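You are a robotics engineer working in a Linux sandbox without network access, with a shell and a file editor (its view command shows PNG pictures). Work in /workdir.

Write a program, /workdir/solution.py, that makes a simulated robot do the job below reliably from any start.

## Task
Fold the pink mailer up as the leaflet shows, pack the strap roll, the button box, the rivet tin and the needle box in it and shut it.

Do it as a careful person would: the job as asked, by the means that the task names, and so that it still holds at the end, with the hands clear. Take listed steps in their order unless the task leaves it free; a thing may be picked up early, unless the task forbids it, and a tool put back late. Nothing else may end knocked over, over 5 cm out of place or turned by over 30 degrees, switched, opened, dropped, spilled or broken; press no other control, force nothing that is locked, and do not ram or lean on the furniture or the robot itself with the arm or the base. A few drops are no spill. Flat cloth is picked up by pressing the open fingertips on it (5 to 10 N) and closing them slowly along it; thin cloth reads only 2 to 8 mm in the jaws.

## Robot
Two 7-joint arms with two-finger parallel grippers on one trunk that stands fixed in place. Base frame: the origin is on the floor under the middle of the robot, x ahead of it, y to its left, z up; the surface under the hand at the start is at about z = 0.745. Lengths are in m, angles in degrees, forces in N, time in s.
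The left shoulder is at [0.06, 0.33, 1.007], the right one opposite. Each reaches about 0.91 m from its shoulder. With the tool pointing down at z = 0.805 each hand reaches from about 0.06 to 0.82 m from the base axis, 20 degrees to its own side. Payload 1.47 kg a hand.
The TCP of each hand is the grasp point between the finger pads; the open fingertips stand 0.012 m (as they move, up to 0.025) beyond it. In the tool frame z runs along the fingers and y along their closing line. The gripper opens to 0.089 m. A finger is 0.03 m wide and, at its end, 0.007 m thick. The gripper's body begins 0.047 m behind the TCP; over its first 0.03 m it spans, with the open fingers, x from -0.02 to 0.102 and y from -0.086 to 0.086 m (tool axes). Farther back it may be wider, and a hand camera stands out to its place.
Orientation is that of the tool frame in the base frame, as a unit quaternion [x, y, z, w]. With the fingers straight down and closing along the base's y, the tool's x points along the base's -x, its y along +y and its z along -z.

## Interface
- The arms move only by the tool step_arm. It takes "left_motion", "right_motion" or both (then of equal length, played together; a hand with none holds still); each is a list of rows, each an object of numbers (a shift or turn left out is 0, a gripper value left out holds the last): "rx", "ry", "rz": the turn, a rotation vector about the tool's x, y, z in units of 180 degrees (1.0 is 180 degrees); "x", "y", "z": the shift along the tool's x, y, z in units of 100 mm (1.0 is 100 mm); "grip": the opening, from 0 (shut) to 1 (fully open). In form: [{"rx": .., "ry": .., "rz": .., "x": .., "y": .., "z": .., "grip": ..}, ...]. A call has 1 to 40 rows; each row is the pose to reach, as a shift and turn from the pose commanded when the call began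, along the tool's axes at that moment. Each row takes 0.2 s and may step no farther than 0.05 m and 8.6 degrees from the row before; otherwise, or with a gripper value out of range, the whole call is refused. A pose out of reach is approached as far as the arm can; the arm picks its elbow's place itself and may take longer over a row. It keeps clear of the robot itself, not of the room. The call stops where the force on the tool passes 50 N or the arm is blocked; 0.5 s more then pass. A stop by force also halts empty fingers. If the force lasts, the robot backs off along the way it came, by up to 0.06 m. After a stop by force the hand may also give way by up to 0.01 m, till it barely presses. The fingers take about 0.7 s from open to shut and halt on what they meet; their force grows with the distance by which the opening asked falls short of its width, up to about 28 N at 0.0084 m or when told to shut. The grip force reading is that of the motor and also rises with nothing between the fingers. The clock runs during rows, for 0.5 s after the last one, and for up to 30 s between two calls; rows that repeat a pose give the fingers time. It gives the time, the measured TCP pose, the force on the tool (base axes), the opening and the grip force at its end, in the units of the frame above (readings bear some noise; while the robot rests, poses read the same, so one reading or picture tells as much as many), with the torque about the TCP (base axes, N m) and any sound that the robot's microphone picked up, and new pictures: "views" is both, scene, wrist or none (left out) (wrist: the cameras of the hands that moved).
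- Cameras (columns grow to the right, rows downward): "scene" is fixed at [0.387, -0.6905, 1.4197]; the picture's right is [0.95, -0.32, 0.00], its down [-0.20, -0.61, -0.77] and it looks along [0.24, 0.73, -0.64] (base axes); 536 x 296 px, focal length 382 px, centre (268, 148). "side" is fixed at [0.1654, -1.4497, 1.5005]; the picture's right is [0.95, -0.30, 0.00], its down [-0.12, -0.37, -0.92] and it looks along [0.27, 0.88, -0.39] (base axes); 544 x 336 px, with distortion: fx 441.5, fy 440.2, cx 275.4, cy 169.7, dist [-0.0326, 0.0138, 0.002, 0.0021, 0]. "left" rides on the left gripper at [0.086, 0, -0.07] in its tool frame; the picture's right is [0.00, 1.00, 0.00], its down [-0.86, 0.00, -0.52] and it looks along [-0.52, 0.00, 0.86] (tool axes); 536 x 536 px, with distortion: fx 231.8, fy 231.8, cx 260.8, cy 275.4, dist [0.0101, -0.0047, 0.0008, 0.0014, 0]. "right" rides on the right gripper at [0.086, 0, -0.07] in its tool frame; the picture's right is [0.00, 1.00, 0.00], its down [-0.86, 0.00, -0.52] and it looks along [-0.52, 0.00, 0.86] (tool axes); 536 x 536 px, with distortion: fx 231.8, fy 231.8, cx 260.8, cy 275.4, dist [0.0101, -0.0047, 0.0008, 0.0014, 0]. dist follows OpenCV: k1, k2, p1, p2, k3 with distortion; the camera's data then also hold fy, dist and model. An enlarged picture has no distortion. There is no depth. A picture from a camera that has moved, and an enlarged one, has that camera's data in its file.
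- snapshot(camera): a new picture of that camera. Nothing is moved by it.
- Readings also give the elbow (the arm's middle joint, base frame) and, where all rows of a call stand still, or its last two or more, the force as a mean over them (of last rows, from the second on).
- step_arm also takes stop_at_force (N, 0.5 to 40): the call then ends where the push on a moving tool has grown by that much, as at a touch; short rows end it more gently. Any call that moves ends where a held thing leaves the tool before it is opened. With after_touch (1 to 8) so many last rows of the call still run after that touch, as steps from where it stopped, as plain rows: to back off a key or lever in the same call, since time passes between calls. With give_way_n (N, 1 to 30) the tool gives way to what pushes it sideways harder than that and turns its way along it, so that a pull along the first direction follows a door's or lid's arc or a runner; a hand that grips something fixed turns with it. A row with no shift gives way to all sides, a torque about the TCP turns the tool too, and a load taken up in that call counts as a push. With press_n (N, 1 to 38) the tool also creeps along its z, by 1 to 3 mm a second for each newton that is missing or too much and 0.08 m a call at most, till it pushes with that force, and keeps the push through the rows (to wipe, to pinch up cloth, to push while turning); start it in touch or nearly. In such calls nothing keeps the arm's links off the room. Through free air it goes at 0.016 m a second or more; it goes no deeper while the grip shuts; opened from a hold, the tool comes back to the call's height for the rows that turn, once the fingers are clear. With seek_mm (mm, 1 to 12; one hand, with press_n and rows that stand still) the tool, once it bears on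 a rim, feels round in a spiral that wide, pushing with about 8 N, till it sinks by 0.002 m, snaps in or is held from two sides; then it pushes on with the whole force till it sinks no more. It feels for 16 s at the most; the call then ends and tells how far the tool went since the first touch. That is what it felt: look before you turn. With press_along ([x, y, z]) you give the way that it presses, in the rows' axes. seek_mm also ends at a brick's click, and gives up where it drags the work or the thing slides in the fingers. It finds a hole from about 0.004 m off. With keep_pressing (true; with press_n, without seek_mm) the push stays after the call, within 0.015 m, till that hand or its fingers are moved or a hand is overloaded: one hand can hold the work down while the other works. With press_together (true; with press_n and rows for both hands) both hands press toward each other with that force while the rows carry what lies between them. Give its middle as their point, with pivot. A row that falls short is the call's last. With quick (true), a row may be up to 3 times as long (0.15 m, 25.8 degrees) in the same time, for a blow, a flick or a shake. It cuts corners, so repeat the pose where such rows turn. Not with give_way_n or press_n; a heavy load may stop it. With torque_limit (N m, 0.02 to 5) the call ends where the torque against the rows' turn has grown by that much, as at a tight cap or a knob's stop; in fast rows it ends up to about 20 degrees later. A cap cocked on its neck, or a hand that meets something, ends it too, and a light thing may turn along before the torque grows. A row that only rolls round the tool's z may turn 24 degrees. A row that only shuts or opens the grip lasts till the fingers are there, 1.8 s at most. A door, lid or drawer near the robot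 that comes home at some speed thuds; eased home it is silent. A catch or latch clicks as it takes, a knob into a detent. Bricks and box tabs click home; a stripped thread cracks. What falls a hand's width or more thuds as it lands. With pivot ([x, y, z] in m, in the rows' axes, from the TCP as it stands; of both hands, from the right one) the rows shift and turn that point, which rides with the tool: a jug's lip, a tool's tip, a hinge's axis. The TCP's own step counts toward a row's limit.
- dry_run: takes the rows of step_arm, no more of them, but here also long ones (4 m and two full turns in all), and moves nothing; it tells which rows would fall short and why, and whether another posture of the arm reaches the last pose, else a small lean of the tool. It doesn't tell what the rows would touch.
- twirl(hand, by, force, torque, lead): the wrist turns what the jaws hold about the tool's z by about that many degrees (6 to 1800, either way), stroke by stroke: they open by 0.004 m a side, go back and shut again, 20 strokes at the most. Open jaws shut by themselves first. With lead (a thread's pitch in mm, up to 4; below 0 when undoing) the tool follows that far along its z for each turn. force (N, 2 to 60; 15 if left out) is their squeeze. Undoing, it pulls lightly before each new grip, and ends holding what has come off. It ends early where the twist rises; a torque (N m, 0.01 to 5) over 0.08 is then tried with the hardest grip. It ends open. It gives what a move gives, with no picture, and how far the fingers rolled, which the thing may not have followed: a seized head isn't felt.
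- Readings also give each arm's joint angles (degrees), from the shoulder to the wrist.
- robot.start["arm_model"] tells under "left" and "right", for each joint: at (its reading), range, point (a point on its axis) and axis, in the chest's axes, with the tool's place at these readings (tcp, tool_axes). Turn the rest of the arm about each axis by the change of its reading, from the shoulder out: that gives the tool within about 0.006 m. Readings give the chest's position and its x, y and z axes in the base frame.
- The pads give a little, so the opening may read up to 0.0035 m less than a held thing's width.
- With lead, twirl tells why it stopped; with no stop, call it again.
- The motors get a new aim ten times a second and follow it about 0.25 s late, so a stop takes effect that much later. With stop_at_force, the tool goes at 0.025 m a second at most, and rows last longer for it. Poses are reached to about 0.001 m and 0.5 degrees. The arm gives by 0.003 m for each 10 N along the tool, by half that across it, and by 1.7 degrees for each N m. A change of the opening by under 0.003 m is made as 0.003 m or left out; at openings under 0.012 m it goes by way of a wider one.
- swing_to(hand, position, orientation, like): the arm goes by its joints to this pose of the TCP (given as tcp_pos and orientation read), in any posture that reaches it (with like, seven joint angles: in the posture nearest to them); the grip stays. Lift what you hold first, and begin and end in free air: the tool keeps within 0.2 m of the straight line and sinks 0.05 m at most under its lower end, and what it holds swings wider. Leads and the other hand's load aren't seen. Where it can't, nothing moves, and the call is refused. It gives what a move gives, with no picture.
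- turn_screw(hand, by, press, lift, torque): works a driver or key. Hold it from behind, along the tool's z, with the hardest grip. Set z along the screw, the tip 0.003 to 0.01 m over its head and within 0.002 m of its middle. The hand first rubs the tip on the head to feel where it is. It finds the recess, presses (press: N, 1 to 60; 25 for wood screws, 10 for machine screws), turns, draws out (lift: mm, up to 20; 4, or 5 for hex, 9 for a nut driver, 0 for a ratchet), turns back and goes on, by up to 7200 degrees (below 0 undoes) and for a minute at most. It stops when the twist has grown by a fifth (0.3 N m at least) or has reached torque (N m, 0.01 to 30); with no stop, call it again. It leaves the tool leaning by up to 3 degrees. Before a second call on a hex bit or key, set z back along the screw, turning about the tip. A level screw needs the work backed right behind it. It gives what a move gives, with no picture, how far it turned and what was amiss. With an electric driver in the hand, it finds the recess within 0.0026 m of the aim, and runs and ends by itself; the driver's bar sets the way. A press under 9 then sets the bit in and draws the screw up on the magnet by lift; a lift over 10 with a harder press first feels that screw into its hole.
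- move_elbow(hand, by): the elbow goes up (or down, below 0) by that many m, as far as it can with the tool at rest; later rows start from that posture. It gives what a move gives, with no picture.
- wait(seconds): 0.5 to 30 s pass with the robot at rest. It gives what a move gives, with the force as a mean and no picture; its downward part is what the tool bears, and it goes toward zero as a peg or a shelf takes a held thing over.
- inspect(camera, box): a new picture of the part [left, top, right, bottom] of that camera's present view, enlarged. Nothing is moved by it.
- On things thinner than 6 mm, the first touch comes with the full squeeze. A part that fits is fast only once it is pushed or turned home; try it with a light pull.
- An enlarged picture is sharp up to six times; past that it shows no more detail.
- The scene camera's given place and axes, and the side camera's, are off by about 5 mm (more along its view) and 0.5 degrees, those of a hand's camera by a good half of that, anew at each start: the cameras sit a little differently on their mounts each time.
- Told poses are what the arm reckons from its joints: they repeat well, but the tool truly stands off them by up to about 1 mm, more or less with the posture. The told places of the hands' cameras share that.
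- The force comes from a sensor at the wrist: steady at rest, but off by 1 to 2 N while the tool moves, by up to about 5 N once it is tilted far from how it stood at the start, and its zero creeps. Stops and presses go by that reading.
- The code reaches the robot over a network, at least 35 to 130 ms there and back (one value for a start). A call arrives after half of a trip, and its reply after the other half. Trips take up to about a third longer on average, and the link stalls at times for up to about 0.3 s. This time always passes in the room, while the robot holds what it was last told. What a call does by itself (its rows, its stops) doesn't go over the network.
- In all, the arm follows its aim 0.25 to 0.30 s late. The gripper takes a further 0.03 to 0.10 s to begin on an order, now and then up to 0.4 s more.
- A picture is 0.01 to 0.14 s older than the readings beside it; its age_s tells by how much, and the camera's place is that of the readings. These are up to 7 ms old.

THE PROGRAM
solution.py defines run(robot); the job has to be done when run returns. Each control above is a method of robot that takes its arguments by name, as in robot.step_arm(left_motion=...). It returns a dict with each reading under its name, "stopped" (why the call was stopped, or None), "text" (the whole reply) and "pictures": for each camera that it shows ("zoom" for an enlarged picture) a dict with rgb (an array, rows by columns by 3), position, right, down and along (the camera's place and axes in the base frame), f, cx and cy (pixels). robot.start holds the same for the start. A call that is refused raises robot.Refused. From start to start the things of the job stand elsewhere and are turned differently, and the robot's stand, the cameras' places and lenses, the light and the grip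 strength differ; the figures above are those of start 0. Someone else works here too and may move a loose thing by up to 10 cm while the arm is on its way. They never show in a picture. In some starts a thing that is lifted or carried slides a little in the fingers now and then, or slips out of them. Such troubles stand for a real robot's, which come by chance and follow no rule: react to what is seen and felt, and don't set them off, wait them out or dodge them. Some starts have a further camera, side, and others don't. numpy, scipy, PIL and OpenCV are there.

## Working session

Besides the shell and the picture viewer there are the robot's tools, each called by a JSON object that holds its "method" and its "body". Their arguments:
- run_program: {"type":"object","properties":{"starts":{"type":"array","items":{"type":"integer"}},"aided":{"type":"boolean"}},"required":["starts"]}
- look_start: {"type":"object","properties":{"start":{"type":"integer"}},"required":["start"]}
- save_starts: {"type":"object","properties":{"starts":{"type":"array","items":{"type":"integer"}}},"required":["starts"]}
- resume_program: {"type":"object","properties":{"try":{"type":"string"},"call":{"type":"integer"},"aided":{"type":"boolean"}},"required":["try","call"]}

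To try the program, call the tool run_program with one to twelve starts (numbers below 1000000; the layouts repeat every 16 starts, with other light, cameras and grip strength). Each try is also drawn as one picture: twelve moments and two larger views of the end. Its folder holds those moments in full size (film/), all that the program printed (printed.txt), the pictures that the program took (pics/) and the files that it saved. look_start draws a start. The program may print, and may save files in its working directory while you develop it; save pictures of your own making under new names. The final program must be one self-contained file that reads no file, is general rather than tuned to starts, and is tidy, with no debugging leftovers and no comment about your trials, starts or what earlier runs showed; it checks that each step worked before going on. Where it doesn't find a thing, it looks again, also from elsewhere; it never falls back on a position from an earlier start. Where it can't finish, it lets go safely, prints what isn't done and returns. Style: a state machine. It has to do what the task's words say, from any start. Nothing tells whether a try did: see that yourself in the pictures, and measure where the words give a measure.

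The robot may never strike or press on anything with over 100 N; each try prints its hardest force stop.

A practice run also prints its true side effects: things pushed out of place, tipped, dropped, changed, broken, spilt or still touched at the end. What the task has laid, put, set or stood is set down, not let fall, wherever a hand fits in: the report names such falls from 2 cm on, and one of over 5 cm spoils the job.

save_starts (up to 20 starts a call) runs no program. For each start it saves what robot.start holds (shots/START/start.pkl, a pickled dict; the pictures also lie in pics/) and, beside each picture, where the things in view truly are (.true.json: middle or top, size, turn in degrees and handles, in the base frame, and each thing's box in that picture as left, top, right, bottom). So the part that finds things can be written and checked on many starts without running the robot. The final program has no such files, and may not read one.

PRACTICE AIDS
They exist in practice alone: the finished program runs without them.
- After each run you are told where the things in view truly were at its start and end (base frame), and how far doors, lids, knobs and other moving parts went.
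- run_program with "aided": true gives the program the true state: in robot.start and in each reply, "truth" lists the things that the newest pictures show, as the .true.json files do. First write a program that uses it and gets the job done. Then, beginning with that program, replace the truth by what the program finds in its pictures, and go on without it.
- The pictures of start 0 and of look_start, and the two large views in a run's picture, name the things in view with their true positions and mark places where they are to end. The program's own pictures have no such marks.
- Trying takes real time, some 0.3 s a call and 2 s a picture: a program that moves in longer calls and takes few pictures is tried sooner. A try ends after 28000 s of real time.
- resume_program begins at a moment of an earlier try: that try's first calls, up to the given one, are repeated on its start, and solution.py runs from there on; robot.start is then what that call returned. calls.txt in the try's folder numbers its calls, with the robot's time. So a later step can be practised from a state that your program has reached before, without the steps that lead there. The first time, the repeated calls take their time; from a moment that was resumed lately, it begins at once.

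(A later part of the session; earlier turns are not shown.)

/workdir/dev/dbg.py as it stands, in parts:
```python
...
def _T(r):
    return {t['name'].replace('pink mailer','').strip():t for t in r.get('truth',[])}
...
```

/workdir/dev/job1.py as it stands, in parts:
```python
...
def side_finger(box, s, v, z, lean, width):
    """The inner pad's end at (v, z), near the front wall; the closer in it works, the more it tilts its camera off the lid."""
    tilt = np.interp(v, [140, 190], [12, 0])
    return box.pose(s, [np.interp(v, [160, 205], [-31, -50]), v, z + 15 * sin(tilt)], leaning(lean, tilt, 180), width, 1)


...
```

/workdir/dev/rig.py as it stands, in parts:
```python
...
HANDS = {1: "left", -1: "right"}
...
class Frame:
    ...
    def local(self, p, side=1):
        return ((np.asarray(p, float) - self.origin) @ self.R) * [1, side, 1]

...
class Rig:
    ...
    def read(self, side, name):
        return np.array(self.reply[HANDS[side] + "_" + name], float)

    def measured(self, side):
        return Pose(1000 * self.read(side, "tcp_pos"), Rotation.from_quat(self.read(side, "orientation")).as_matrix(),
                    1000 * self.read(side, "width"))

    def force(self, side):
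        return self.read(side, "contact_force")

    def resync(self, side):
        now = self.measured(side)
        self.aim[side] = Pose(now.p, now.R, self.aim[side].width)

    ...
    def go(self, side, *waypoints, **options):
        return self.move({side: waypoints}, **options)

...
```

```bash
cd /workdir; cat dev/see.py dev/see2.py
```

```text
# ---------------------------------------------------------------- the mailer's shape

def rectangle(u0, u1, v0, v1):
    return [(u0, v0), (u1, v0), (u1, v1), (u0, v1)]


def mailer_panels():
    """name: (parent, point on the crease, direction away from it, outline), all in the flat blank."""
    notch = [(-124 + 10 * sin(a), -10 * cos(a)) for a in range(0, 181, 30)]
    tuck = [(244.3, 81.5), (282, 81.5), (291, 78), (296, 72), (298.5, 63)]
    panels = {"floor": (None, (0, 0), (1, 0), rectangle(-61.5, 61.5, -98, 98)),
              "front": ("floor", (-61.5, 0), (-1, 0), [(-61.5, -95), (-124, -95), *notch, (-124, 95), (-61.5, 95)]),
              "back": ("floor", (61.5, 0), (1, 0), rectangle(61.5, 124.5, -95, 95)),
              "lid": ("back", (124.5, 0), (1, 0), rectangle(124.5, 244.3, -87, 87)),
              "tuck": ("lid", (244.3, 0), (1, 0), tuck + [(u, -v) for u, v in tuck[::-1]])}
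    ear = [(64, 95), (122, 95), (119.5, 127.5), (106.5, 151.3), (64, 151.3)]
    wing = [(125, 87), (127, 96), (133, 107), (155, 127), (177, 140), (217, 140), (235, 87)]
    tabs = [(55.5, 228), (41, 228), (40, 230.3), (22, 230.3), (21, 228)]
    inner = [(-58, 168), (58, 168), *tabs, *[(-u, v) for u, v in tabs[::-1]]]
    for s, side in HANDS.items():
        for name, parent, v, outline in (("front ear", "front", 95, [(-u, v) for u, v in ear]), ("back ear", "back", 95, ear),
                                         ("outer", "floor", 98, rectangle(-63, 63, 98, 161)),
                                         ("top", side + " outer", 161, rectangle(-58, 58, 161, 168)),
                                         ("inner", side + " top", 168, inner), ("wing", "lid", 87, wing)):
            panels[f"{side} {name}"] = (parent, (0, s * v), (0, s), [(a, s * b) for a, b in outline])
    return panels


PANELS = mailer_panels()


def placements(model):
    """Rotation and shift that take each panel from the flat blank to the base frame."""
    box = Frame(model["x"], model["y"], model["yaw"])
    placed = {"floor": (box.R, box.origin)}
    for name, (parent, (u, v), (du, dv), _) in list(PANELS.items())[1:]:
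        fold = turn("y", -du * model.get(name, 0)) if du else turn("x", dv * model.get(name, 0))
        crease = np.array([u, v, CARD / 2])
        R, shift = placed[parent]
        placed[name] = (R @ fold, shift + R @ (crease - fold @ crease))
    return placed


def lifted(outline, z):
    return np.column_stack([outline, np.full(len(outline), z)])


def cut_edges(name):
    """Indices of the outline's edges that are cut, not creased."""
    outline = np.array(PANELS[name][3], float)
    creases = [(np.array(at), np.array(way)) for other, (parent, at, way, _) in PANELS.items() if parent and name in (other, parent)]
    return [i for i in range(len(outline)) if not any(np.abs((outline[[i - 1, i]] - at) @ way).max() < .1 for at, way in creases)]


SLOTS = [lifted(rectangle(e * 19.5, e * 43.5, s * 89.7, s * 92.7), 1.5) for e in (1, -1) for s in (1, -1)]
CUTS = {name: cut_edges(name) for name in PANELS}


# ---------------------------------------------------------------- pictures

MOUNT = ("pitch", "pan", "roll", "right", "down", "along", "bleed")     # a hand camera's errors; bleed is of edges, in pixels
OPEN_TIP = np.array([14.1, 49.6, 12.3])                         # what the camera sees as the end of an open finger
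BALL = np.array([(cos(a) * cos(b), sin(a) * cos(b), sin(b)) for a in range(0, 360, 30) for b in range(-90, 91, 30)])


def arm_balls(tool, elbow):
    """Balls that cover a hand and its forearm."""
    spots = [((0, s * (tool.width / 2 + 3), z), 16) for s in (1, -1) for z in (12, -4)]
    spots += [((0, s * y, z), r) for s in (1, -1) for y, z, r in ((12 + tool.width / 2, -30, 22), (25 + tool.width / 4, -60, 32), (25, -100, 45))]
    spots += [((88, 0, -80), 26), ((55, 0, -105), 26), ((0, 0, -150), 55), ((0, 0, -200), 58)]
    wrist = tool.p - 260 * tool.R[:, 2]
    return [(tool.p + tool.R @ at, r) for at, r in spots] + [(wrist + t * (elbow - wrist), 65) for t in np.linspace(0, 1, 8)]


class View:
    """An undistorted hand-camera picture with its colours told relative to the table's."""

    def __init__(self, hand, picture, tool, table=None, other=None):
        self.hand, self.tool = hand, tool
        self.K = np.array([[picture["f"], 0, picture["cx"] - .5], [0, picture.get("fy", picture["f"]), picture["cy"] - .5], [0, 0, 1]])
        self.rgb = cv2.undistort(np.ascontiguousarray(picture["rgb"]), self.K, np.array(picture.get("dist", np.zeros(5)), float))
        self.told = 1000 * np.array(picture["position"], float), np.column_stack([picture["right"], picture["down"], picture["along"]])
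        self.mount({})
        logs = np.log(cv2.GaussianBlur(self.rgb.astype(np.float32), (0, 0), .7) + 6)
        colour = np.dstack([logs[..., 0] - logs[..., 1], logs[..., 2] - logs[..., 1], logs[..., 1]]).astype(np.float32)
        self.table = self.table_colour(colour) if table is None else table
        self.red, self.blue, self.light = np.moveaxis(colour - self.table, 2, 0)
        self.pink = ramp(self.red + self.blue, .26, .46) * ramp(self.red, .14, .22) * ramp(self.blue, .02, .08) * (self.light > -1.9)
        disc = cv2.getStructuringElement(cv2.MORPH_ELLIPSE, (5, 5))
        light = np.ascontiguousarray(self.light)
        striped = cv2.morphologyEx(light, cv2.MORPH_CLOSE, disc) - cv2.morphologyEx(light, cv2.MORPH_OPEN, disc)
        self.pink *= 1 - ramp(striped, .12, .3)
        self.clear = self.unhidden(other)

    @staticmethod
    def table_colour(colour):
        """The table is the large, bright, greenest part of the picture."""
        pixels = cv2.blur(colour, (7, 7))[:420:3, ::3].reshape(-1, 3)
        pixels = pixels[pixels[:, 2] > np.percentile(pixels[:, 2], 90) - .6]
        magenta = pixels[:, 0] + pixels[:, 1]
        return np.median(pixels[magenta < np.percentile(magenta, 8) + .06], axis=0)

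    def unhidden(self, other):
        """The part of the picture that this hand and the other arm, given as balls, leave free."""
        hidden = np.zeros(self.pink.shape, np.uint8)
        half, tip = self.tool.width / 2, tip_length(self.tool.width)
        for s in (1, -1):
            for block in ([(0, 0), (8, 0), (0, 42), (16, 42)], [(-14, 40), (18, 36), (-25, 62), (55, 60)]):
                corners = np.array([(x, s * (half + y), tip - back) for y, back in block for x in (-16, 16)])
                cv2.fillConvexPoly(hidden, cv2.convexHull(self.project(self.tool.p + corners @ self.tool.R.T).astype(np.int32)), 1)
        for centre, radius in other or ():
            if (centre - self.place) @ self.axes[:, 2] > radius / 2:
                ball = centre + radius * BALL
                cv2.fillConvexPoly(hidden, cv2.convexHull(np.clip(self.project(ball), -3e3, 3e3).astype(np.int32)), 1)
        hidden = cv2.dilate(hidden, np.ones((17, 17), np.uint8))
        hidden[410:], hidden[:3], hidden[:, :3], hidden[:, -3:] = 1, 1, 1, 1
        return 1 - hidden.astype(np.float32)

    def mount(self, model):
        offsets = np.array([model.get(f"{self.hand} {name}", 0) for name in MOUNT])
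        place, axes = self.told
        self.place, self.axes = place + axes @ offsets[3:6], axes @ turn("xyz", offsets[:3])
        return self

    def project(self, points):
        seen = (points - self.place) @ self.axes
        return (seen / np.maximum(seen[..., 2:], 8)) @ self.K[:2].T

    def on_plane(self, pixels, z):
        rays = np.column_stack([pixels, np.ones(len(pixels))]) @ np.linalg.inv(self.K).T @ self.axes.T
        return self.place + rays * ((z - self.place[2]) / rays[:, 2:])

    def fingertips(self):
        """Pairs of a fingertip's place and the pixel where it shows, for fully open fingers."""
        found = []
        for s in (1, -1) if self.tool.width > JAW - 1 else ():
            tip = self.tool.p + self.tool.R @ (OPEN_TIP * [1, s, 1])
            left, top = np.round(self.project(tip)).astype(int) - 24
            patch = np.exp(self.light[top:top + 48, left:left + 48])
            ground = np.percentile(patch[:8], 10)
            dark = 1 - ramp(patch, .35 * ground, .85 * ground)
            rows = np.flatnonzero((dark > .5).sum(axis=1) > 5)
            if ground > .55 and len(rows) and 8 < rows[0] < 38:
                end = dark[rows[0] - 4:rows[0] + 4]
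                column = end[5:].sum(axis=0) @ np.arange(48) / end[5:].sum()
                row = rows[0] + 3.5 - end[:, int(column) - 2:int(column) + 4].sum(axis=0).mean()
                found.append((tip, np.array([left + column, top + row])))
        return found

    def draw(self, model):
        """Where the picture would be pink: on the card's faces, but not on its cut edges."""
        self.mount(model)
        canvas = np.zeros((2 * len(self.rgb),) * 2, np.uint8)
        fixed = lambda points: np.round((self.project(points) * 2 + .5) * 16).astype(np.int32)
        layers = []
        for name, (R, shift) in placements(model).items():
            faces = [lifted(PANELS[name][3], z) @ R.T + shift for z in (0, CARD)]
            middle = faces[0].mean(axis=0)
            if (self.place - middle) @ R[:, 2] < 0:
                faces.reverse()
            layers.append((middle[2] > TABLE + 6, -np.linalg.norm(self.place - middle), name, faces))
        for raised, _, name, (far, near) in sorted(layers, key=lambda layer: layer[:2]):
            near, far = fixed(near), fixed(far)
            for i in CUTS[name] if raised else ():
                cv2.fillConvexPoly(canvas, np.array([near[i - 1], near[i], far[i], far[i - 1]]), 0, shift=4)
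            cv2.fillPoly(canvas, [near], 255, shift=4)
            if name == "floor":
                cv2.fillPoly(canvas, [fixed(Frame(model["x"], model["y"], model["yaw"]).point(slot)) for slot in SLOTS], 60, shift=4)
        drawn = cv2.resize(canvas, None, fx=.5, fy=.5, interpolation=cv2.INTER_AREA).astype(np.float32) / 255
        rim = cv2.morphologyEx(drawn, cv2.MORPH_GRADIENT, cv2.getStructuringElement(cv2.MORPH_CROSS, (3, 3)))
        return drawn + rim * model.get(self.hand + " bleed", 0) / 2


def ramp(x, low, high):
    return np.clip((x - low) / (high - low), 0, 1)


def misfit(views, model, blur):
    shrink, parts = max(1, int(blur / 1.5)), []
    for view in views:
        gap = cv2.resize((view.draw(model) - view.pink) * view.clear, None, fx=1 / shrink, fy=1 / shrink, interpolation=cv2.INTER_AREA)
        parts.append(cv2.GaussianBlur(gap, (0, 0), blur / shrink).ravel() * shrink)
    return np.concatenate(parts)


def fit(views, model, names, blurs=(8, 8, 4, 4, 2, 2, 1.2, 1.2), also=lambda model: []):
    """Adjusts the named values of the model till its drawing matches the pictures."""
    model = dict(model)
    for blur in blurs:
        errors = lambda changes: np.concatenate([misfit(views, {**model, **changes}, blur), also({**model, **changes})])
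        steps = np.array([.12 if name.split()[-1] in ("yaw", *MOUNT[:3]) else .4 for name in names]) * blur
        slopes = np.array([errors({name: model.get(name, 0) + step}) - errors({name: model.get(name, 0) - step})
                           for name, step in zip(names, steps)]) / 2
        used = np.abs(slopes).max(axis=0) > 1e-3
        slopes, now = slopes[:, used], errors({})[used]
        change = np.linalg.solve(slopes @ slopes.T + .1 * np.eye(len(names)), -slopes @ now)
        for name, amount in zip(names, change * steps * min(1, 6 / (np.abs(change).max() + 1e-6))):
            model[name] = model.get(name, 0) + amount
    return model


def cost(views, model):
    return np.sum(misfit(views, model, 3) ** 2)


def scan(views, model, creases):
    """The model with each of these creases at the angle, of a coarse set, that suits the pictures best."""
    for name in creases * 2:
        model = min(({**model, name: angle} for angle in range(0, 106, 15)), key=lambda guess: cost(views, guess))
    return model


def calibrate(views, model):
    """Finds the flat blank and, from its perspective and the fingertips, how the camera of these views really sits."""
    names = [f"{views[0].hand} {name}" for name in MOUNT]
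    spread = np.array([.3, .3, .3, 2, 2, 2, 1])
    tips = [(view, *tip) for view in views for tip in view.mount({}).fingertips()]

    def also(trial):
        return np.concatenate([[trial.get(name, 0) for name in names] / spread] +
                              [2 * (view.mount(trial).project(place) - pixel) for view, place, pixel in tips])
    return fit(views, model, ["x", "y", "yaw"] + names, (4, 4, 3, 3, 2, 2, 1.5, 1.5, 1.5), also)


def mismatch(views, model):
    """The share of the drawn mailer that the pictures don't bear out, and the reverse."""
    drawn = [view.draw(model) * view.clear for view in views]
    wrong = sum(cv2.erode(np.abs(d - view.pink * view.clear), np.ones((3, 3))).sum() for d, view in zip(drawn, views))
    return wrong / (sum(d.sum() for d in drawn) + 1)


# ---------------------------------------------------------------- the table from above

CELL = 3.0
GRID = np.dstack(np.meshgrid(np.arange(120, 960, CELL), np.arange(-750, 750, CELL), indexing="ij"))


def from_above(views, layer, z=TABLE + CARD):
    """Map of a picture layer on a level plane, and of where that plane is seen."""
    total, seen = 0, 0
    for view in views:
        pixels = view.project(np.dstack([GRID, np.full(GRID.shape[:2], z)])).astype(np.float32)
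        total = total + cv2.remap((layer(view) * view.clear).astype(np.float32), pixels, None, cv2.INTER_LINEAR)
        seen = seen + cv2.remap(view.clear, pixels, None, cv2.INTER_LINEAR)
    return total / np.maximum(seen, 1e-3), seen > .5


def find_blank(views):
    """Rough place of the flat blank, or None."""
    pink, seen = from_above(views, lambda view: view.pink)
    votes, best = np.where(seen, 2 * pink - 1, 0).astype(np.float32), (0.45, None)
    for yaw in range(-66, 67, 6):
        stencil = np.zeros((221, 221), np.float32)
        for *_, outline in PANELS.values():
            corners = np.array(outline) @ turn("z", yaw)[:2, :2].T / CELL + 110
            cv2.fillPoly(stencil, [np.round(corners[:, ::-1]).astype(np.int32)], 1)
        score = cv2.filter2D(votes, -1, stencil / stencil.sum(), borderType=cv2.BORDER_CONSTANT)
        if score.max() > best[0]:
            x, y = GRID[np.unravel_index(score.argmax(), score.shape)]
            best = (score.max(), {"x": x, "y": y, "yaw": yaw})
    return best[1]


def find_table_edge(views):
    green, _ = from_above(views, lambda view: (np.abs(view.red) < .09) & (np.abs(view.blue) < .09) & (view.light > -.6), TABLE)
    green = cv2.morphologyEx((green > .5).astype(np.uint8), cv2.MORPH_OPEN, np.ones((5, 5), np.uint8))
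    columns = green.any(axis=0) & (np.abs(GRID[0, :, 1]) < 450)
    return np.percentile(GRID[green.argmax(axis=0), 0, 0][columns], 20)


def find_tray_rims(views, edge):
    rim, _ = from_above(views, lambda view: (view.red - view.blue > .3) & (view.red > .1) & (view.light > -.8), TABLE + 10)
    count, labels, stats, _ = cv2.connectedComponentsWithStats(((rim > .45) & (GRID[..., 0] > edge + 15)).astype(np.uint8))
    return GRID[(labels > 0) & (stats[labels, cv2.CC_STAT_AREA] > 15)]


def work_place(model, edge, rims):
    """Where to fold: square to the robot, within easy reach, with room for a finger beside both flaps."""
    x = min(edge + 215, 495)
    ends = np.array([(u, s * v, 0) for s in (1, -1) for u, v in ((-58, 230), (-30, 230), (0, 230), (30, 230), (58, 230), (120, 150), (200, 141))])

    def room(y, t):
        at = Frame(*((1 - t) * np.array([model["x"], model["y"], model["yaw"]]) + t * np.array([x, y, 0])))
        return np.linalg.norm(at.point(ends)[:, None, :2] - rims, axis=2).min(initial=99)

    def merit(y):
        return min(room(y, 1) - 12, min(room(y, t) for t in (.2, .4, .6, .8)), 25) - .04 * abs(y)
    return Frame(x, max(model["y"] + np.arange(-60, 61, 3), key=merit), 0)


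# ---------------------------------------------------------------- the things to pack

class Item:
    """A flat box or round thing: its size, its colour, and where and how it is set in the mailer."""

    def __init__(self, size, colour, place, lean=0, tilt=0, roll=0, shiny=False):
        self.size, self.colour, self.place = size, colour, place
        self.lean, self.tilt, self.roll = lean, tilt, roll
        self.round = size[0] == size[1]
        self.width = size[0] if roll else size[1]
        outline = [(cos(a), sin(a)) for a in range(0, 360, 10)] if self.round else rectangle(-1, 1, -1, 1)
        self.corners = np.vstack([lifted(np.array(outline) * size[:2] / 2, z) for z in (size[2] if shiny else 0, size[2])])


ITEMS = {
    "button box": Item((40, 60, 18), lambda v: (v.blue < -.6) & (v.red - v.blue / 4 < .75) & (v.red + v.blue < -.3), (-22, 37), lean=-6),
    "needle box": Item((30, 75, 17), lambda v: (v.red < -.22) & (v.blue > .03) & (v.light > -1.2), (-15, -36), tilt=-4, roll=90),
    "strap roll": Item((52, 52, 20), lambda v: (v.blue > .11) & (v.red > -.05) & (v.blue > v.red + .07) & (v.light < -.4), (30, 33), lean=-4, tilt=18),
    "rivet tin": Item((50, 50, 18), lambda v: (np.abs(v.red - .12) < .09) & (np.abs(v.blue - .095) < .095) & (v.light > -1.2), (30, -33), lean=-4, tilt=18, shiny=True),
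}
TRAY = TABLE + 5
ROSE = np.array([(cos(a), sin(a)) for a in range(0, 360, 10)]).T


def match_item(view, item, outline, z):
    """The place at which the item's silhouette best fits an outline in the picture, and by how many mm the two differ."""
    extent, middle = (outline @ ROSE).max(axis=0) + .5, view.on_plane(outline, z + item.size[2] / 2).mean(axis=0)
    gaps = lambda p: (view.project(Frame(*p, z).point(item.corners)) @ ROSE).max(axis=0) - extent
    start = min(([*middle[:2], yaw] for yaw in ([0] if item.round else range(-90, 90, 15))), key=lambda p: np.std(gaps(p)))
    found = least_squares(gaps, start, x_scale=[1, 1, 2], loss="soft_l1", max_nfev=20)
    return Frame(*found.x, z), np.sqrt(np.mean(found.fun ** 2)) * ((middle - view.place) @ view.axes[:, 2]) / view.K[0, 0]


def find_item(views, item, z=TRAY):
    """Place of the item as it stands on a level surface, and how badly it fits (in mm); the place is None if nothing is like it."""
    best = None, 7
    for view in views:
        mask = cv2.morphologyEx((item.colour(view) * view.clear).astype(np.uint8), cv2.MORPH_OPEN, np.ones((3, 3), np.uint8))
        for contour in cv2.findContours(mask, cv2.RETR_EXTERNAL, cv2.CHAIN_APPROX_SIMPLE)[0]:
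            outline = cv2.convexHull(contour)[:, 0].astype(float)
            ground = view.on_plane(outline, z + item.size[2])
            share = cv2.contourArea(ground[:, :2].astype(np.float32)) / (item.size[0] * item.size[1])
            in_reach = np.all((ground[:, 0] > 250) & (ground[:, 0] < 820) & (np.abs(ground[:, 1]) < 700))
            if in_reach and .3 < share < 3 and cv2.contourArea(contour) > .6 * cv2.contourArea(cv2.convexHull(contour)):
                best = min(best, match_item(view, item, outline, z), key=lambda found: found[1])
    return best
```

```bash
cd /workdir; cat dev/dbg.py dev/exp1.py dev/mk.sh dev/res.py dev/lg.sh; cat /tmp/init31.txt; tail -5 solution.py
```

```text
# ---- debugging
_HEARD=[]
def _T(r):
    return {t['name'].replace('pink mailer','').strip():t for t in r.get('truth',[])}
def _ab(n): return ''.join(w[0] for w in n.replace(' wall','').replace('wall ','').replace('lid wing','wing').replace(' flap','').split())
def _say(self,tag='',z=0,log=False):
    r=self.rig.reply; t=_T(r)
    s=' '.join(_ab(n)+'=%.0f'%x['now'] for n,x in sorted(t.items()) if 'now' in x and abs(x['now'])>1.5)
    b=t.get('')
    if z: s+=' Z '+' '.join(_ab(n)+'=%.0f'%(1000*x['centre'][2]-746.5) for n,x in sorted(t.items()) if 'now' in x and _ab(n) in('lbe','rbe','li','ri','t','b'))
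    f=lambda k:' '.join('%.1f'%x for x in r[k+'_contact_force'])
    print('%.0f'%r['time'],tag,'|',s,'|',b and '%.0f %.0f %.0f y%.0f t%.0f'%(*(1000*np.array(b['centre'])),b['yaw']+90,b['tilt']) or '','| L',f('left'),'R',f('right'),' '.join(_HEARD),file=open('log.txt','a')); _HEARD.clear()
def _seen(self,views,m):
    self.say('SEEN %.1f %.1f y%.1f %s mis %.2f'%(m['x'],m['y'],m['yaw'],' '.join(_ab(n)+'=%.0f'%m[n] for n in sorted(self.loose)),mismatch(views,m)),log=True)
    import pickle
    self.count=getattr(self,'count',0)+1
    for v in views:
        im=v.rgb[...,::-1].copy(); cs,_=cv2.findContours((v.draw(m)>.5).astype(np.uint8),cv2.RETR_LIST,cv2.CHAIN_APPROX_NONE); cv2.drawContours(im,cs,-1,(0,255,0),1)
        cv2.imwrite('fit%02d_%s.jpg'%(self.count,v.hand),(im*(.7+.3*v.clear[...,None])).astype(np.uint8))
Job.say=_say; Job.seen=_seen
_ARM={'left': {'at': [71.76, -25.66, -42.3, 123.94, -17.4, 76.39, -143.34], 'range': [[-175.0, 175.0], [-116.0, 118.0], [-175.0, 175.0], [-3.0, 181.0], [-175.0, 175.0], [-95.0, 178.0], [-175.0, 175.0]], 'point': [[0.06, 0.33, 0.0], [0.06, 0.33, 0.0], [0.0203, 0.4505, 0.2641], [0.0648, 0.4283, 0.2809], [0.3596, 0.2378, 0.2713], [0.3596, 0.2378, 0.2713], [0.4204, 0.1925, 0.1742]], 'axis': [[0.0, 0.0, -1.0], [0.9498, 0.313, 0.0], [0.1355, -0.4112, -0.9014], [0.5125, 0.8077, -0.2914], [-0.7791, 0.5801, 0.2376], [0.5971, 0.8022, -0.0009], [0.0024, -0.0006, 1.0]], 'slides': [False, False, False, False, False, False, False], 'tcp': [0.42, 0.1926, 0.0244], 'tool_axes': [[-1.0, 0.0, 0.0024], [0.0, 1.0, 0.0006], [-0.0024, 0.0006, -1.0]]}, 'right': {'at': [83.4, -16.67, -49.47, 112.56, -12.84, 78.74, -142.3], 'range': [[-175.0, 175.0], [-116.0, 118.0], [-175.0, 175.0], [-3.0, 181.0], [-175.0, 175.0], [-95.0, 178.0], [-175.0, 175.0]], 'point':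 [[0.06, -0.33, 0.0], [0.06, -0.33, 0.0], [0.0503, -0.4135, 0.2807], [0.0937, -0.3856, 0.2905], [0.3817, -0.1848, 0.2976], [0.3817, -0.1848, 0.2976], [0.4418, -0.1383, 0.2006]], 'axis': [[0.0, 0.0, 1.0], [-0.9934, 0.1149, 0.0], [-0.033, -0.2849, 0.958], [-0.5619, 0.798, 0.218], [0.7759, 0.5998, -0.1955], [-0.6116, 0.7912, 0.0], [-0.0002, -0.0001, -1.0]], 'slides': [False, False, False, False, False, False, False], 'tcp': [0.4418, -0.1383, 0.0508], 'tool_axes': [[-1.0, 0.0, 0.0002], [0.0, 1.0, -0.0001], [-0.0002, -0.0001, -1.0]]}}
def _plain(x):
    if isinstance(x,Frame): return ('Frame',*map(float,x.origin[:2]),float(x.yaw))
    if isinstance(x,Pose): return ('Pose',x.p.tolist(),x.R.tolist(),x.width)
    if isinstance(x,np.ndarray): return ('arr',x.round(3).tolist())
    if isinstance(x,dict): return {k:_plain(v) for k,v in x.items()}
    if isinstance(x,list): return [_plain(v) for v in x]
    if isinstance(x,(float,np.floating)): return round(float(x),3)
    return x
def _rich(x):
    if isinstance(x,tuple) and x and x[0]=='Frame': return Frame(*x[1:])
    if isinstance(x,tuple) and x and x[0]=='Pose': return Pose(x[1],np.array(x[2]),x[3])
    if isinstance(x,tuple) and x and x[0]=='arr': return np.array(x[1],np.float32)
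    if isinstance(x,dict): return {k:_rich(v) for k,v in x.items()}
    if isinstance(x,list): return [_rich(v) for v in x]
    return x
def _dump(job,state):
    d={k:_plain(v) for k,v in vars(job).items() if k not in('robot','rig','last','count')}
    open('state_%s.txt'%state,'w').write(repr(dict(d,carrier=job.rig.carrier,aim=_plain(job.rig.aim),time=job.rig.reply['time'])))
Job.mark=_dump
class _Spy:
    def __init__(s,robot): s.r=robot; s.start=robot.start; s.Refused=robot.Refused; s.q=[robot.start[h+'_joint angles'] for h in('left','right')]
    def __getattr__(s,name):
        def f(**k):
            import pickle,sys
            r=getattr(s.r,name)(**k)
            _HEARD.extend(l[:150] for l in r['text'].split('\n') if re.search('heard|left the tool',l))
            if name=='snapshot' and 'truth' in r: s.job.rig.reply={**s.job.rig.reply,'truth':r['truth']}
            if name in('step_arm','move_elbow','swing_to'):
                fr=sys._getframe(); names=[]
                while fr: names.append(fr.f_code.co_name); fr=fr.f_back
                q=[r[h+'_joint angles'] for h in('left','right')]
                pickle.dump(dict(name=name,k=k,q0=s.q,q=q,t=r['time'],stopped=r['stopped'],where=[n for n in names if hasattr(Job,n)][:3],f=[r[h+'_contact_force'] for h in('left','right')]),open('spy.pkl','ab')); s.q=q
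            return r
        return f
def make(robot,init=None):
    robot=_Spy(robot)
    robot.start.setdefault('arm_model',_ARM)
    job=robot.job=Job(robot)
    if init:
        init=_rich(init); init.pop('time',0); job.rig.aim=init.pop('aim',job.rig.aim); job.rig.carrier=init.pop('carrier',None)
        for k,v in init.items(): setattr(job,k,v)
    return job
def drive(robot,state='survey',until='done',init=None,hook=None):
    job=make(robot,init); seen={}
    if hook: hook(job)
    while state not in(until,'done'):
        print('==',state,'%.1f'%job.rig.reply['time'],file=open('log.txt','a'))
        seen[state]=seen.get(state,0)+1; _dump(job,state+(str(seen[state]) if seen[state]>1 else ''))
        try: state=getattr(job,state)()
        except (Trouble,robot.Refused) as e:
            print('%.0f'%job.rig.reply['time'],state,'TROUBLE',str(e)[:200]); job.say('TROUBLE '+str(e)[:200])
            for c in('left','right','scene'): robot.snapshot(camera=c)
            state=job.setback(state)
    _dump(job,state)
    return job


def exp_drag(job):
    rig, s = job.rig, job.worker
    rig.resync(s); rig.aim[s].width = 32
    rig.reply = job.robot.snapshot(camera="left") and rig.reply
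    box = job.box
    def log(tag):
        job.robot.snapshot(camera="right")
        t=_T(job.rig.reply); m=rig.measured(s)
        print(tag,'z%.1f w%.1f g%.0f'%(box.local(m.p+m.R[:,2]*24.8)[2],m.width,rig.read(s,'grasp_force')),(rig.force(s)@box.R).round(1),[ (n[6:9],x['now']) for n,x in t.items() if n.startswith(HANDS[s]) and n[6:9] in('inn','wal','out')],'CLICK'*bool(rig.clicks))
    rig.go(s, *[side_finger(box, s, 99.5 - width, 15, 0, width) for width in (26, 22, 18, 14)], *[side_clamp(box, s, 15)] * 3); log('sq')
    rig.go(s, *[side_clamp(box, s, z, 13) for z in (15,15,15,Z0,Z0)], *[side_clamp(box, s, Z0, W0)] * 4); log('sq2')
    for z in range(Z0-4,2,-3):
        rig.go(s, side_clamp(box, s, z, W0), step=1.5); log(z)
        if rig.clicks or rig.force(s)[2]>41: break
#!/bin/bash
# mk.sh 'python body of run()'
cd /workdir; cat dev/rig.py dev/see*.py dev/job?.py dev/dbg.py dev/exp1.py > solution.py; printf '\n\ndef run(robot):\n    %s\n' "$1" >> solution.py; python3 -c "import ast;ast.parse(open('solution.py').read())"; python3 -m pyflakes solution.py 2>/dev/null | head
# res.py RUN MARK [STATE] [UNTIL] : builds solution.py to resume from a dumped state; prints the call number
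import sys,subprocess,glob
run=glob.glob('/workdir/runs/%s*'%sys.argv[1])[0]; mark=sys.argv[2]
state=sys.argv[3] if len(sys.argv)>3 else mark; until=sys.argv[4] if len(sys.argv)>4 else 'done'
d=open(f'{run}/state_{mark}.txt').read(); t=eval(d)['time']
calls=[l.split() for l in open(run+'/calls.txt') if l.strip() and l.split()[0].isdigit()]
n=[int(c[0]) for c in calls if float(c[1])<=t+.06 and c[3] not in('snapshot','inspect')][-1]
subprocess.run(['/workdir/dev/mk.sh',f'drive(robot,{state!r},{until!r},{d})'])
print(run.split('/')[-1],'call',n)
#!/bin/bash
cat /workdir/runs/$1*/log.txt | sed -E 's/\b(lbe|lfe|rbe|rfe|li|lo|lt|ri|ro|rt)=[0-9-]+ //g; s/np.float64//g; s/array//g' | cut -c1-${2:-200}
{'model': {'x': 490.413, 'y': 2.848, 'yaw': 4.845, 'left pitch': 0.066, 'left pan': 0.076, 'left roll': 0.115, 'left right': -1.447, 'left down': 0.774, 'left along': -1.672, 'left bleed': -0.848, 'right pitch': 0.168, 'right pan': 0.373, 'right roll': 0.406, 'right right': -1.65, 'right down': -0.668, 'right along': -1.95, 'right bleed': -1.503, 'front': 89.356, 'back': 75.136, 'left front ear': 90.895, 'left back ear': 82.229, 'right front ear': 90.283, 'right back ear': 83.874, 'left outer': 44.68, 'right outer': 44.822}, 'tables': {'left': ('arr', [-0.07199999690055847, -0.14499999582767487, 5.293000221252441]), 'right': ('arr', [-0.06199999898672104, -0.1420000046491623, 5.4120001792907715])}, 'loose': ['front', 'back', 'left front ear', 'left back ear', 'right front ear', 'right back ear', 'left outer', 'right outer'], 'doubtful': [], 'goal': ('Frame', 495.0, 8.806449795161214, 0.0), 'worker': -1, 'holder': 1, 'held': ('Frame', 490.9242368736247, 3.6823535431235004, 4.85320769247867), 'lean': 25, 'curled': {}, 'rolled': [], 'winged': [], 'spots': {'button box': ('Frame', 593.1023344089601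, 402.5715565742774, -27.05468748045665), 'needle box': ('Frame', 565.9476748026283, -335.4254924407073, -5.036003680237737), 'strap roll': ('Frame', 675.7449701822032, 365.60300273194, 13.032658979233782), 'rivet tin': ('Frame', 657.4899504729393, -336.74554126200655, 12.088835718136233)}, 'packed': [], 'item': None, 'taken': None, 'pending': None, 'troubles': [], 'carrier': None, 'aim': {1: ('Pose', [422.9992499318742, 53.29867070121022, 803.3073910462401], [[0.06198025385773198, -0.995807733270781, 0.06727114158270531], [-0.9043062483652006, -0.08455166165145071, -0.41842708526054445], [0.4223608141144103, -0.034899496702501066, -0.9057556888204042]], 0.0), -1: ('Pose', [449.5577300447217, -175.22183682630964, 904.0963963963964], [[0.9410335664442342, 0.3383132081743847, -4.825610595099848e-18], [0.3383132081743847, -0.9410335664442344, 3.3776832628275927e-17], [-1.154438940579587e-18, -3.805777802904639e-17, -0.9999999999999998]], 40.0)}, 'time': 238.2}        if rig.clicks or rig.force(s)[2]>41: break


def run(robot):
    globals().update(Z0=28,W0=0); exp_drag(make(robot,{'model': {'x': 490.413, 'y': 2.848, 'yaw': 4.845, 'left pitch': 0.066, 'left pan': 0.076, 'left roll': 0.115, 'left right': -1.447, 'left down': 0.774, 'left along': -1.672, 'left bleed': -0.848, 'right pitch': 0.168, 'right pan': 0.373, 'right roll': 0.406, 'right right': -1.65, 'right down': -0.668, 'right along': -1.95, 'right bleed': -1.503, 'front': 89.356, 'back': 75.136, 'left front ear': 90.895, 'left back ear': 82.229, 'right front ear': 90.283, 'right back ear': 83.874, 'left outer': 44.68, 'right outer': 44.822}, 'tables': {'left': ('arr', [-0.07199999690055847, -0.14499999582767487, 5.293000221252441]), 'right': ('arr', [-0.06199999898672104, -0.1420000046491623, 5.4120001792907715])},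 'loose': ['front', 'back', 'left front ear', 'left back ear', 'right front ear', 'right back ear', 'left outer', 'right outer'], 'doubtful': [], 'goal': ('Frame', 495.0, 8.806449795161214, 0.0), 'worker': -1, 'holder': 1, 'held': ('Frame', 490.9242368736247, 3.6823535431235004, 4.85320769247867), 'lean': 25, 'curled': {}, 'rolled': [], 'winged': [], 'spots': {'button box': ('Frame', 593.1023344089601, 402.5715565742774, -27.05468748045665), 'needle box': ('Frame', 565.9476748026283, -335.4254924407073, -5.036003680237737), 'strap roll': ('Frame', 675.7449701822032, 365.60300273194, 13.032658979233782), 'rivet tin': ('Frame', 657.4899504729393, -336.74554126200655, 12.088835718136233)}, 'packed': [], 'item': None, 'taken': None, 'pending': None, 'troubles': [], 'carrier': None, 'aim': {1: ('Pose', [422.9992499318742, 53.29867070121022, 803.3073910462401], [[0.06198025385773198, -0.995807733270781, 0.06727114158270531], [-0.9043062483652006, -0.08455166165145071, -0.41842708526054445], [0.4223608141144103, -0.034899496702501066, -0.9057556888204042]], 0.0), -1: ('Pose', [449.5577300447217, -175.22183682630964, 904.0963963963964], [[0.9410335664442342, 0.3383132081743847, -4.825610595099848e-18], [0.3383132081743847, -0.9410335664442344, 3.3776832628275927e-17], [-1.154438940579587e-18, -3.805777802904639e-17, -0.9999999999999998]], 40.0)}, 'time': 238.2}))
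```

{"method": "resume_program", "body": {"try": "061_start31", "call": 138, "aided": true}}

```text
start 31: the program ran to its end; ended at 273 s after 21 calls; force stops 0; side effects: order box front is still touched; order box right side is still touched; order box right inner is still touched; picture: runs/065_start31/film.png
truly, at the start (base frame, m): pink mailer middle [0.553, 0.03, 0.746], turned -82.0 degrees; strap roll middle [0.673, 0.367, 0.76], turned -111.0 degrees; pink mailer inside top [0.557, 0.031, 0.748], turned -82.0 degrees; button box middle [0.591, 0.404, 0.759], turned -116.0 degrees; rivet tin middle [0.658, -0.337, 0.759], turned -89.0 degrees; needle box middle [0.568, -0.335, 0.758], turned -94.0 degrees; pink mailer left inner wall middle [0.524, 0.227, 0.746], turned to 0.0 degrees (shut 90.0, open 0.0); pink mailer left wall top middle [0.529, 0.193, 0.746], turned to 0.0 degrees (shut 90.0, open 0.0); pink mailer left outer wall middle [0.534, 0.159, 0.746], turned to 0.0 degrees (shut 90.0, open 0.0); pink mailer left front ear middle [0.444, 0.138, 0.746], turned to -0.0 degrees (shut 90.0, open 0.0); pink mailer left back ear middle [0.626, 0.164, 0.746], turned to 0.0 degrees (shut 90.0, open 0.0); trim tray middle [0.632, 0.385, 0.75], turned -114.0 degrees; pink mailer front wall middle [0.461, 0.016, 0.746], turned to 0.0 degrees (shut 90.0, open 0.0); pink mailer left lid wing middle [0.72, 0.166, 0.746], turned to 0.0 degrees (shut 90.0, open 0.0); pink mailer back wall middle [0.645, 0.043, 0.746], turned to -0.0 degrees (shut 90.0, open 0.0); pink mailer lid middle [0.735, 0.057, 0.746], turned to -0.0 degrees (shut 90.0, open 0.0)
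truly, at the end (base frame, m): pink mailer middle [0.493, 0.005, 0.747], turned -85.0 degrees; strap roll middle [0.673, 0.367, 0.76], turned -111.0 degrees; pink mailer inside top [0.497, 0.005, 0.748], turned -85.0 degrees; button box middle [0.591, 0.404, 0.759], turned -116.0 degrees; rivet tin middle [0.658, -0.337, 0.759], turned -89.0 degrees; needle box middle [0.568, -0.335, 0.758], turned -94.0 degrees; pink mailer right front ear middle [0.466, -0.093, 0.778], turned to 89.9 degrees (shut 90.0, open 0.0); pink mailer right inner wall middle [0.501, -0.087, 0.781], turned to 111.9 degrees (shut 90.0, open 0.0); pink mailer right outer wall middle [0.502, -0.093, 0.778], turned to 90.3 degrees (shut 90.0, open 0.0); pink mailer right wall top middle [0.502, -0.09, 0.811], turned to 68.1 degrees (shut 90.0, open 0.0); pink mailer left front ear middle [0.449, 0.096, 0.778], turned to 89.4 degrees (shut 90.0, open 0.0); pink mailer front wall middle [0.43, -0.001, 0.778], turned to 87.4 degrees (shut 90.0, open 0.0); pink mailer right back ear middle [0.539, -0.086, 0.78], turned to 89.9 degrees (shut 90.0, open 0.0); pink mailer left outer wall middle [0.481, 0.126, 0.768], turned to 42.5 degrees (shut 90.0, open 0.0); pink mailer left back ear middle [0.521, 0.105, 0.78], turned to 86.3 degrees (shut 90.0, open 0.0); pink mailer left inner wall middle [0.477, 0.175, 0.816], turned to 1.3 degrees (shut 90.0, open 0.0)
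truly, parts that move: pink mailer left inner wall turns from 90 (shut) to 0 (open) degrees: 0 at the start, 0 to 1.4 on the way, 1.3 at the end; pink mailer left wall top turns from 90 (shut) to 0 (open) degrees: 0 at the start, 0 to 1.6 on the way, 1.3 at the end; pink mailer left outer wall turns from 90 (shut) to 0 (open) degrees: 0 at the start, 0 to 43.3 on the way, 42.5 at the end; pink mailer left front ear turns from 90 (shut) to 0 (open) degrees: -0 at the start, -0 to 165.4 on the way, 89.4 at the end; pink mailer left back ear turns from 90 (shut) to 0 (open) degrees: 0 at the start, -10.8 to 160.1 on the way, 86.3 at the end; pink mailer front wall turns from 90 (shut) to 0 (open) degrees: 0 at the start, 0 to 134 on the way, 87.4 at the end; pink mailer left lid wing turns from 90 (shut) to 0 (open) degrees: 0 at the start, 0 to 0.1 on the way, 0.1 at the end; pink mailer back wall turns from 90 (shut) to 0 (open) degrees: -0 at the start, -0.2 to 146.2 on the way, 84.7 at the end
sq z17.5 w9.3 g23 [ 0.5 -0.3  3.3] [('inn', 111.0), ('out', 90.1), ('wal', 69.0)] 
sq2 z29.5 w9.3 g23 [-0.1 -0.1 -0.1] [('wal', 64.6), ('inn', 115.2), ('out', 90.2)] 
24 z28.8 w9.3 g23 [-2.9 -1.9  6.5] [('wal', 64.7), ('inn', 115.1), ('out', 90.2)] 
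21 z28.8 w9.3 g22 [-5.6 -3.4 12.5] [('wal', 64.7), ('inn', 115.1), ('out', 90.3)] 
18 z28.8 w9.3 g23 [-7.9 -5.1 18.3] [('wal', 64.7), ('inn', 115.1), ('out', 90.3)] 
15 z28.8 w9.3 g23 [-10.3  -5.3  24. ] [('wal', 64.8), ('inn', 115.0), ('out', 90.3)] 
12 z28.4 w9.3 g23 [-11.4  -6.1  28.3] [('wal', 65.2), ('inn', 114.6), ('out', 90.3)] 
9 z26.5 w9.6 g23 [-10.3  -6.2  28.6] [('inn', 113.8), ('wal', 66.1), ('out', 90.3)] 
6 z23.9 w9.6 g22 [-8.7 -6.2 29.5] [('inn', 112.9), ('out', 90.3), ('wal', 67.0)] 
3 z21.5 w9.6 g23 [-7.2 -6.7 29.3] [('inn', 111.9), ('out', 90.3), ('wal', 68.0)]
```

```bash
cd /workdir; cat dev/seat.py; python3 dev/seat.py 061 | cut -c1-220; ls runs | tail -20
```

```text
import sys,re,glob
for run in sorted(sum((glob.glob(f'/workdir/runs/{a}*') for a in sys.argv[1:]),[])):
    try: L=open(run+'/log.txt').read().split('\n')
    except: continue
    out=None; done=set(); n=0
    for i,l in enumerate(L):
        p=l.split('|')
        if len(p)<4 or len(p[0].split())<2: continue
        A=dict(re.findall(r'(\w+)=(-?\d+)',p[1].split(' Z ')[0])); f=p[3].split(); F={'l':f[1:4],'r':f[5:8]}; tag=p[0].split()[1]; t=p[2].split()
        if tag=='SEEN' and t: err=(float(p[0].split()[2])-float(t[0]),float(p[0].split()[3])-float(t[1]))
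        if tag=='FELT' and t: err=(err[0],float(p[0].split()[5])-float(t[1]))
        if tag=='rolled':
            if out: print(out)
            n+=1; q=L[i+1].split('|')[3].split(); s='l' if float(q[3])>float(q[7]) else 'r'
            out='%s %s out%+.1f x%+.0f: '%(run.split('/')[-1].replace('start',''),s,err[1]*(1 if s=='l' else -1),err[0])
            if n>2: out=None
        if out and tag in('rolled','squeezed','dragged','pressed') and len(out)<170:
            out+=' %s%s %s/%s%s'%(tag[0].upper(),p[0].split()[3] if tag=='squeezed' else '',A.get(s+'i',''),A.get(s+'t',''),('(%s,%s)'%tuple(F[s][1:]) if tag=='dragged' else '')+(' CLICK' if 'click' in l else ''))
    if out: print(out)
061_1 r out+3.5 x-2:  R 72/82 S9.2 110/70 D 110/71(-6.4,28.6) P 92/89 CLICK
061_1 l out+1.9 x+0:  R 48/100 S22.4 71/92 S9.6 109/72 D 108/72(7.2,26.5) P 86/94 CLICK P /93
061_12 l out+0.4 x-0:  R 58/93 S20.4 80/86 S9.2 108/72 D 108/72(5.5,27.6) P 88/92 CLICK
061_12 r out+0.7 x-2:  R 51/99 S23.2 66/96 S9.6 108/72 D 108/72(-4.4,22.0) P 89/92 CLICK P / P /
061_16 l out-0.1 x-2:  R 54/99 S22.1 75/90 S9.2 108/72 D 104/77(3.6,25.7) P 86/94 CLICK
061_16 r out+2.9 x-1:  R 53/98 S20.7 79/87 S9.2 109/71 D 108/72(-7.1,24.2) P 86/94 CLICK
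061_2 r out+1.4 x-3:  R 58/93 S9.6 106/74 D 102/79(-6.1,27.3) P 88/91 CLICK
061_2 l out+1.0 x+0:  R 50/99 S23.1 67/95 S9.6 108/72 D 106/74(6.3,25.0) P 86/94 CLICK P /92 P /92
061_22 r out+1.6 x-1:  R 62/89 S20.2 82/84 S9.4 109/71 D 107/73(-3.6,28.1) P 91/90 CLICK
061_22 l out+0.5 x-1:  R 52/99 S21.2 77/88 S9.4 109/71 D 100/80(5.6,19.6) CLICK P 88/92 P /91
061_26 r out+2.0 x+0:  R 55/95 S21.6 75/89 S9.6 109/71 D 100/80(-4.6,19.2) CLICK P 88/93
061_26 l out+1.6 x-0:  R 50/99 S23.7 66/96 S9.2 109/71 D 100/80(6.4,22.6) CLICK P 87/93 P /92
061_29 r out+0.9 x-2:  R 62/89 S20.9 81/85 S9.1 109/71 D 107/74(-3.4,24.8) P 90/90 CLICK
061_29 l out+0.9 x-1:  R 49/99 S23.2 65/96 S9.5 110/71 D 100/80(5.0,20.7) CLICK P 88/91 P /91
061_30 l out+0.8 x-1:  R 69/82 S9.4 110/70 D 108/72(4.1,23.6) P 90/90 CLICK
061_30 r out+0.2 x-2:  R 49/99 S22.3 71/92 S9.7 109/71 D 102/78(-5.8,22.0) P 86/94 CLICK P /92
061_31 r out-0.4 x-0:  R 79/72 S9.3 111/69 D 111/69(-6.6,23.9) P 77/46
061_31 r out+1.7 x-2:  R 110/5 S63.2 109/9
061_8 r out+1.0 x+1:  R 50/98 S23.6 66/96 S9.1 108/72 D 107/73(-5.4,25.8) P 87/93 CLICK
061_8 l out-0.2 x-2:  R 49/99 S23.2 67/95 S9.1 109/71 D 108/72(5.5,22.2) P 90/90 CLICK P /90
059_start7
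059_start9
060_start1
060_start12
060_start14
060_start2
060_start8
061_start1
061_start12
061_start16
061_start2
061_start21
061_start22
061_start25
061_start26
061_start29
061_start30
061_start31
061_start8
065_start31
```

```bash
cd /workdir; cat > dev/exp1.py <<'EOF'


def exp_drag(job, Z0=15, W0=0, lean=0, zend=-10):
    rig, s = job.rig, job.worker
    rig.resync(s); rig.aim[s].width = 32
    box = job.box
    def log(tag):
        job.robot.snapshot(camera="right")
        t=_T(job.rig.reply); m=rig.measured(s)
        print(tag,'z%.1f w%.1f g%.0f'%(box.local(m.p+m.R[:,2]*24.8)[2],m.width,rig.read(s,'grasp_force')),(rig.force(s)@box.R).round(1),sorted((n[6:9],x['now']) for n,x in t.items() if n.startswith(HANDS[s]) and n[6:9] in('inn','wal','out')),'CLICK'*bool(rig.clicks))
    def clamp(z, width=0, lean=0):
        return side_finger(box, s, 94.5 - width / 2, z, lean, width)
    log('r')
    rig.go(s, *[side_finger(box, s, 99.5 - width, Z0, 0, width) for width in (26, 22, 18, 14)], *[clamp(Z0, W0)] * 3); log('sq')
    if lean:
        rig.go(s, clamp(Z0, W0, lean)); log('lean')
    for z in range(Z0-4,zend,-4):
        rig.go(s, clamp(z, W0, lean), step=1.5); log(z)
        if rig.clicks or rig.force(s)[2]>41: break
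EOF
dev/mk.sh "exp_drag(make(robot,$(cat /tmp/init31.txt)), Z0=9)"
```

```text
(no output)
```

{"method": "resume_program", "body": {"try": "061_start31", "call": 138, "aided": true}}

```text
start 31: the program ran to its end; ended at 266 s after 11 calls; force stops 0; side effects: order box front is still touched; order box right side is still touched; order box right inner is still touched; picture: runs/066_start31/film.png
truly, at the start (base frame, m): pink mailer middle [0.553, 0.03, 0.746], turned -82.0 degrees; strap roll middle [0.673, 0.367, 0.76], turned -111.0 degrees; pink mailer inside top [0.557, 0.031, 0.748], turned -82.0 degrees; button box middle [0.591, 0.404, 0.759], turned -116.0 degrees; rivet tin middle [0.658, -0.337, 0.759], turned -89.0 degrees; needle box middle [0.568, -0.335, 0.758], turned -94.0 degrees; pink mailer left inner wall middle [0.524, 0.227, 0.746], turned to 0.0 degrees (shut 90.0, open 0.0); pink mailer left wall top middle [0.529, 0.193, 0.746], turned to 0.0 degrees (shut 90.0, open 0.0); pink mailer left outer wall middle [0.534, 0.159, 0.746], turned to 0.0 degrees (shut 90.0, open 0.0); pink mailer left front ear middle [0.444, 0.138, 0.746], turned to -0.0 degrees (shut 90.0, open 0.0); pink mailer left back ear middle [0.626, 0.164, 0.746], turned to 0.0 degrees (shut 90.0, open 0.0); trim tray middle [0.632, 0.385, 0.75], turned -114.0 degrees; pink mailer front wall middle [0.461, 0.016, 0.746], turned to 0.0 degrees (shut 90.0, open 0.0); pink mailer left lid wing middle [0.72, 0.166, 0.746], turned to 0.0 degrees (shut 90.0, open 0.0); pink mailer back wall middle [0.645, 0.043, 0.746], turned to -0.0 degrees (shut 90.0, open 0.0); pink mailer lid middle [0.735, 0.057, 0.746], turned to -0.0 degrees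 (shut 90.0, open 0.0)
truly, at the end (base frame, m): pink mailer middle [0.492, 0.005, 0.747], turned -85.0 degrees; strap roll middle [0.673, 0.367, 0.76], turned -111.0 degrees; pink mailer inside top [0.496, 0.005, 0.748], turned -85.0 degrees; button box middle [0.591, 0.404, 0.759], turned -116.0 degrees; rivet tin middle [0.658, -0.337, 0.759], turned -89.0 degrees; needle box middle [0.568, -0.335, 0.758], turned -94.0 degrees; pink mailer right front ear middle [0.465, -0.093, 0.778], turned to 89.8 degrees (shut 90.0, open 0.0); pink mailer right outer wall middle [0.501, -0.093, 0.778], turned to 90.3 degrees (shut 90.0, open 0.0); pink mailer right inner wall middle [0.5, -0.087, 0.78], turned to 107.9 degrees (shut 90.0, open 0.0); pink mailer right wall top middle [0.5, -0.09, 0.811], turned to 72.3 degrees (shut 90.0, open 0.0); pink mailer left front ear middle [0.448, 0.096, 0.778], turned to 89.4 degrees (shut 90.0, open 0.0); pink mailer front wall middle [0.429, -0.001, 0.778], turned to 87.8 degrees (shut 90.0, open 0.0); pink mailer right back ear middle [0.538, -0.087, 0.78], turned to 89.9 degrees (shut 90.0, open 0.0); pink mailer left outer wall middle [0.481, 0.126, 0.769], turned to 42.5 degrees (shut 90.0, open 0.0); pink mailer left back ear middle [0.521, 0.104, 0.78], turned to 86.3 degrees (shut 90.0, open 0.0); pink mailer left wall top middle [0.479, 0.151, 0.792], turned to 1.3 degrees (shut 90.0, open 0.0)
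truly, parts that move: pink mailer left inner wall turns from 90 (shut) to 0 (open) degrees: 0 at the start, 0 to 0 on the way, 0 at the end; pink mailer left wall top turns from 90 (shut) to 0 (open) degrees: 0 at the start, 0 to 1.3 on the way, 1.3 at the end; pink mailer left outer wall turns from 90 (shut) to 0 (open) degrees: 0 at the start, 0 to 42.5 on the way, 42.5 at the end; pink mailer left front ear turns from 90 (shut) to 0 (open) degrees: -0 at the start, -0 to 89.4 on the way, 89.4 at the end; pink mailer left back ear turns from 90 (shut) to 0 (open) degrees: 0 at the start, 0 to 86.3 on the way, 86.3 at the end; pink mailer front wall turns from 90 (shut) to 0 (open) degrees: 0 at the start, 0 to 87.8 on the way, 87.8 at the end; pink mailer left lid wing turns from 90 (shut) to 0 (open) degrees: 0 at the start, 0 to 0 on the way, 0 at the end; pink mailer back wall turns from 90 (shut) to 0 (open) degrees: -0 at the start, -0 to -0 on the way, -0 at the end
r z25.6 w31.9 g0 [ 0.5 -0.1  2. ] [('inn', 79.4), ('out', 90.3), ('wal', 72.1)] 
sq z12.9 w9.3 g23 [ 0.2 -0.2  5.3] [('inn', 110.4), ('out', 90.1), ('wal', 69.6)] 
5 z12.9 w9.3 g23 [-3.4 -2.3 13.9] [('inn', 110.5), ('out', 90.2), ('wal', 69.6)] 
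1 z12.8 w9.3 g23 [-6.8 -4.4 22.2] [('inn', 110.4), ('out', 90.3), ('wal', 69.7)] 
-3 z12.1 w9.6 g23 [-9.7 -5.8 28.7] [('inn', 109.6), ('out', 90.3), ('wal', 70.5)] 
-7 z9.2 w9.6 g23 [-8.6 -6.1 29.4] [('inn', 107.9), ('out', 90.3), ('wal', 72.3)]
```

```bash
cd /workdir; dev/mk.sh "exp_drag(make(robot,$(cat /tmp/init31.txt)), Z0=13, lean=-5, zend=-4)"
```

```text
(no output)
```

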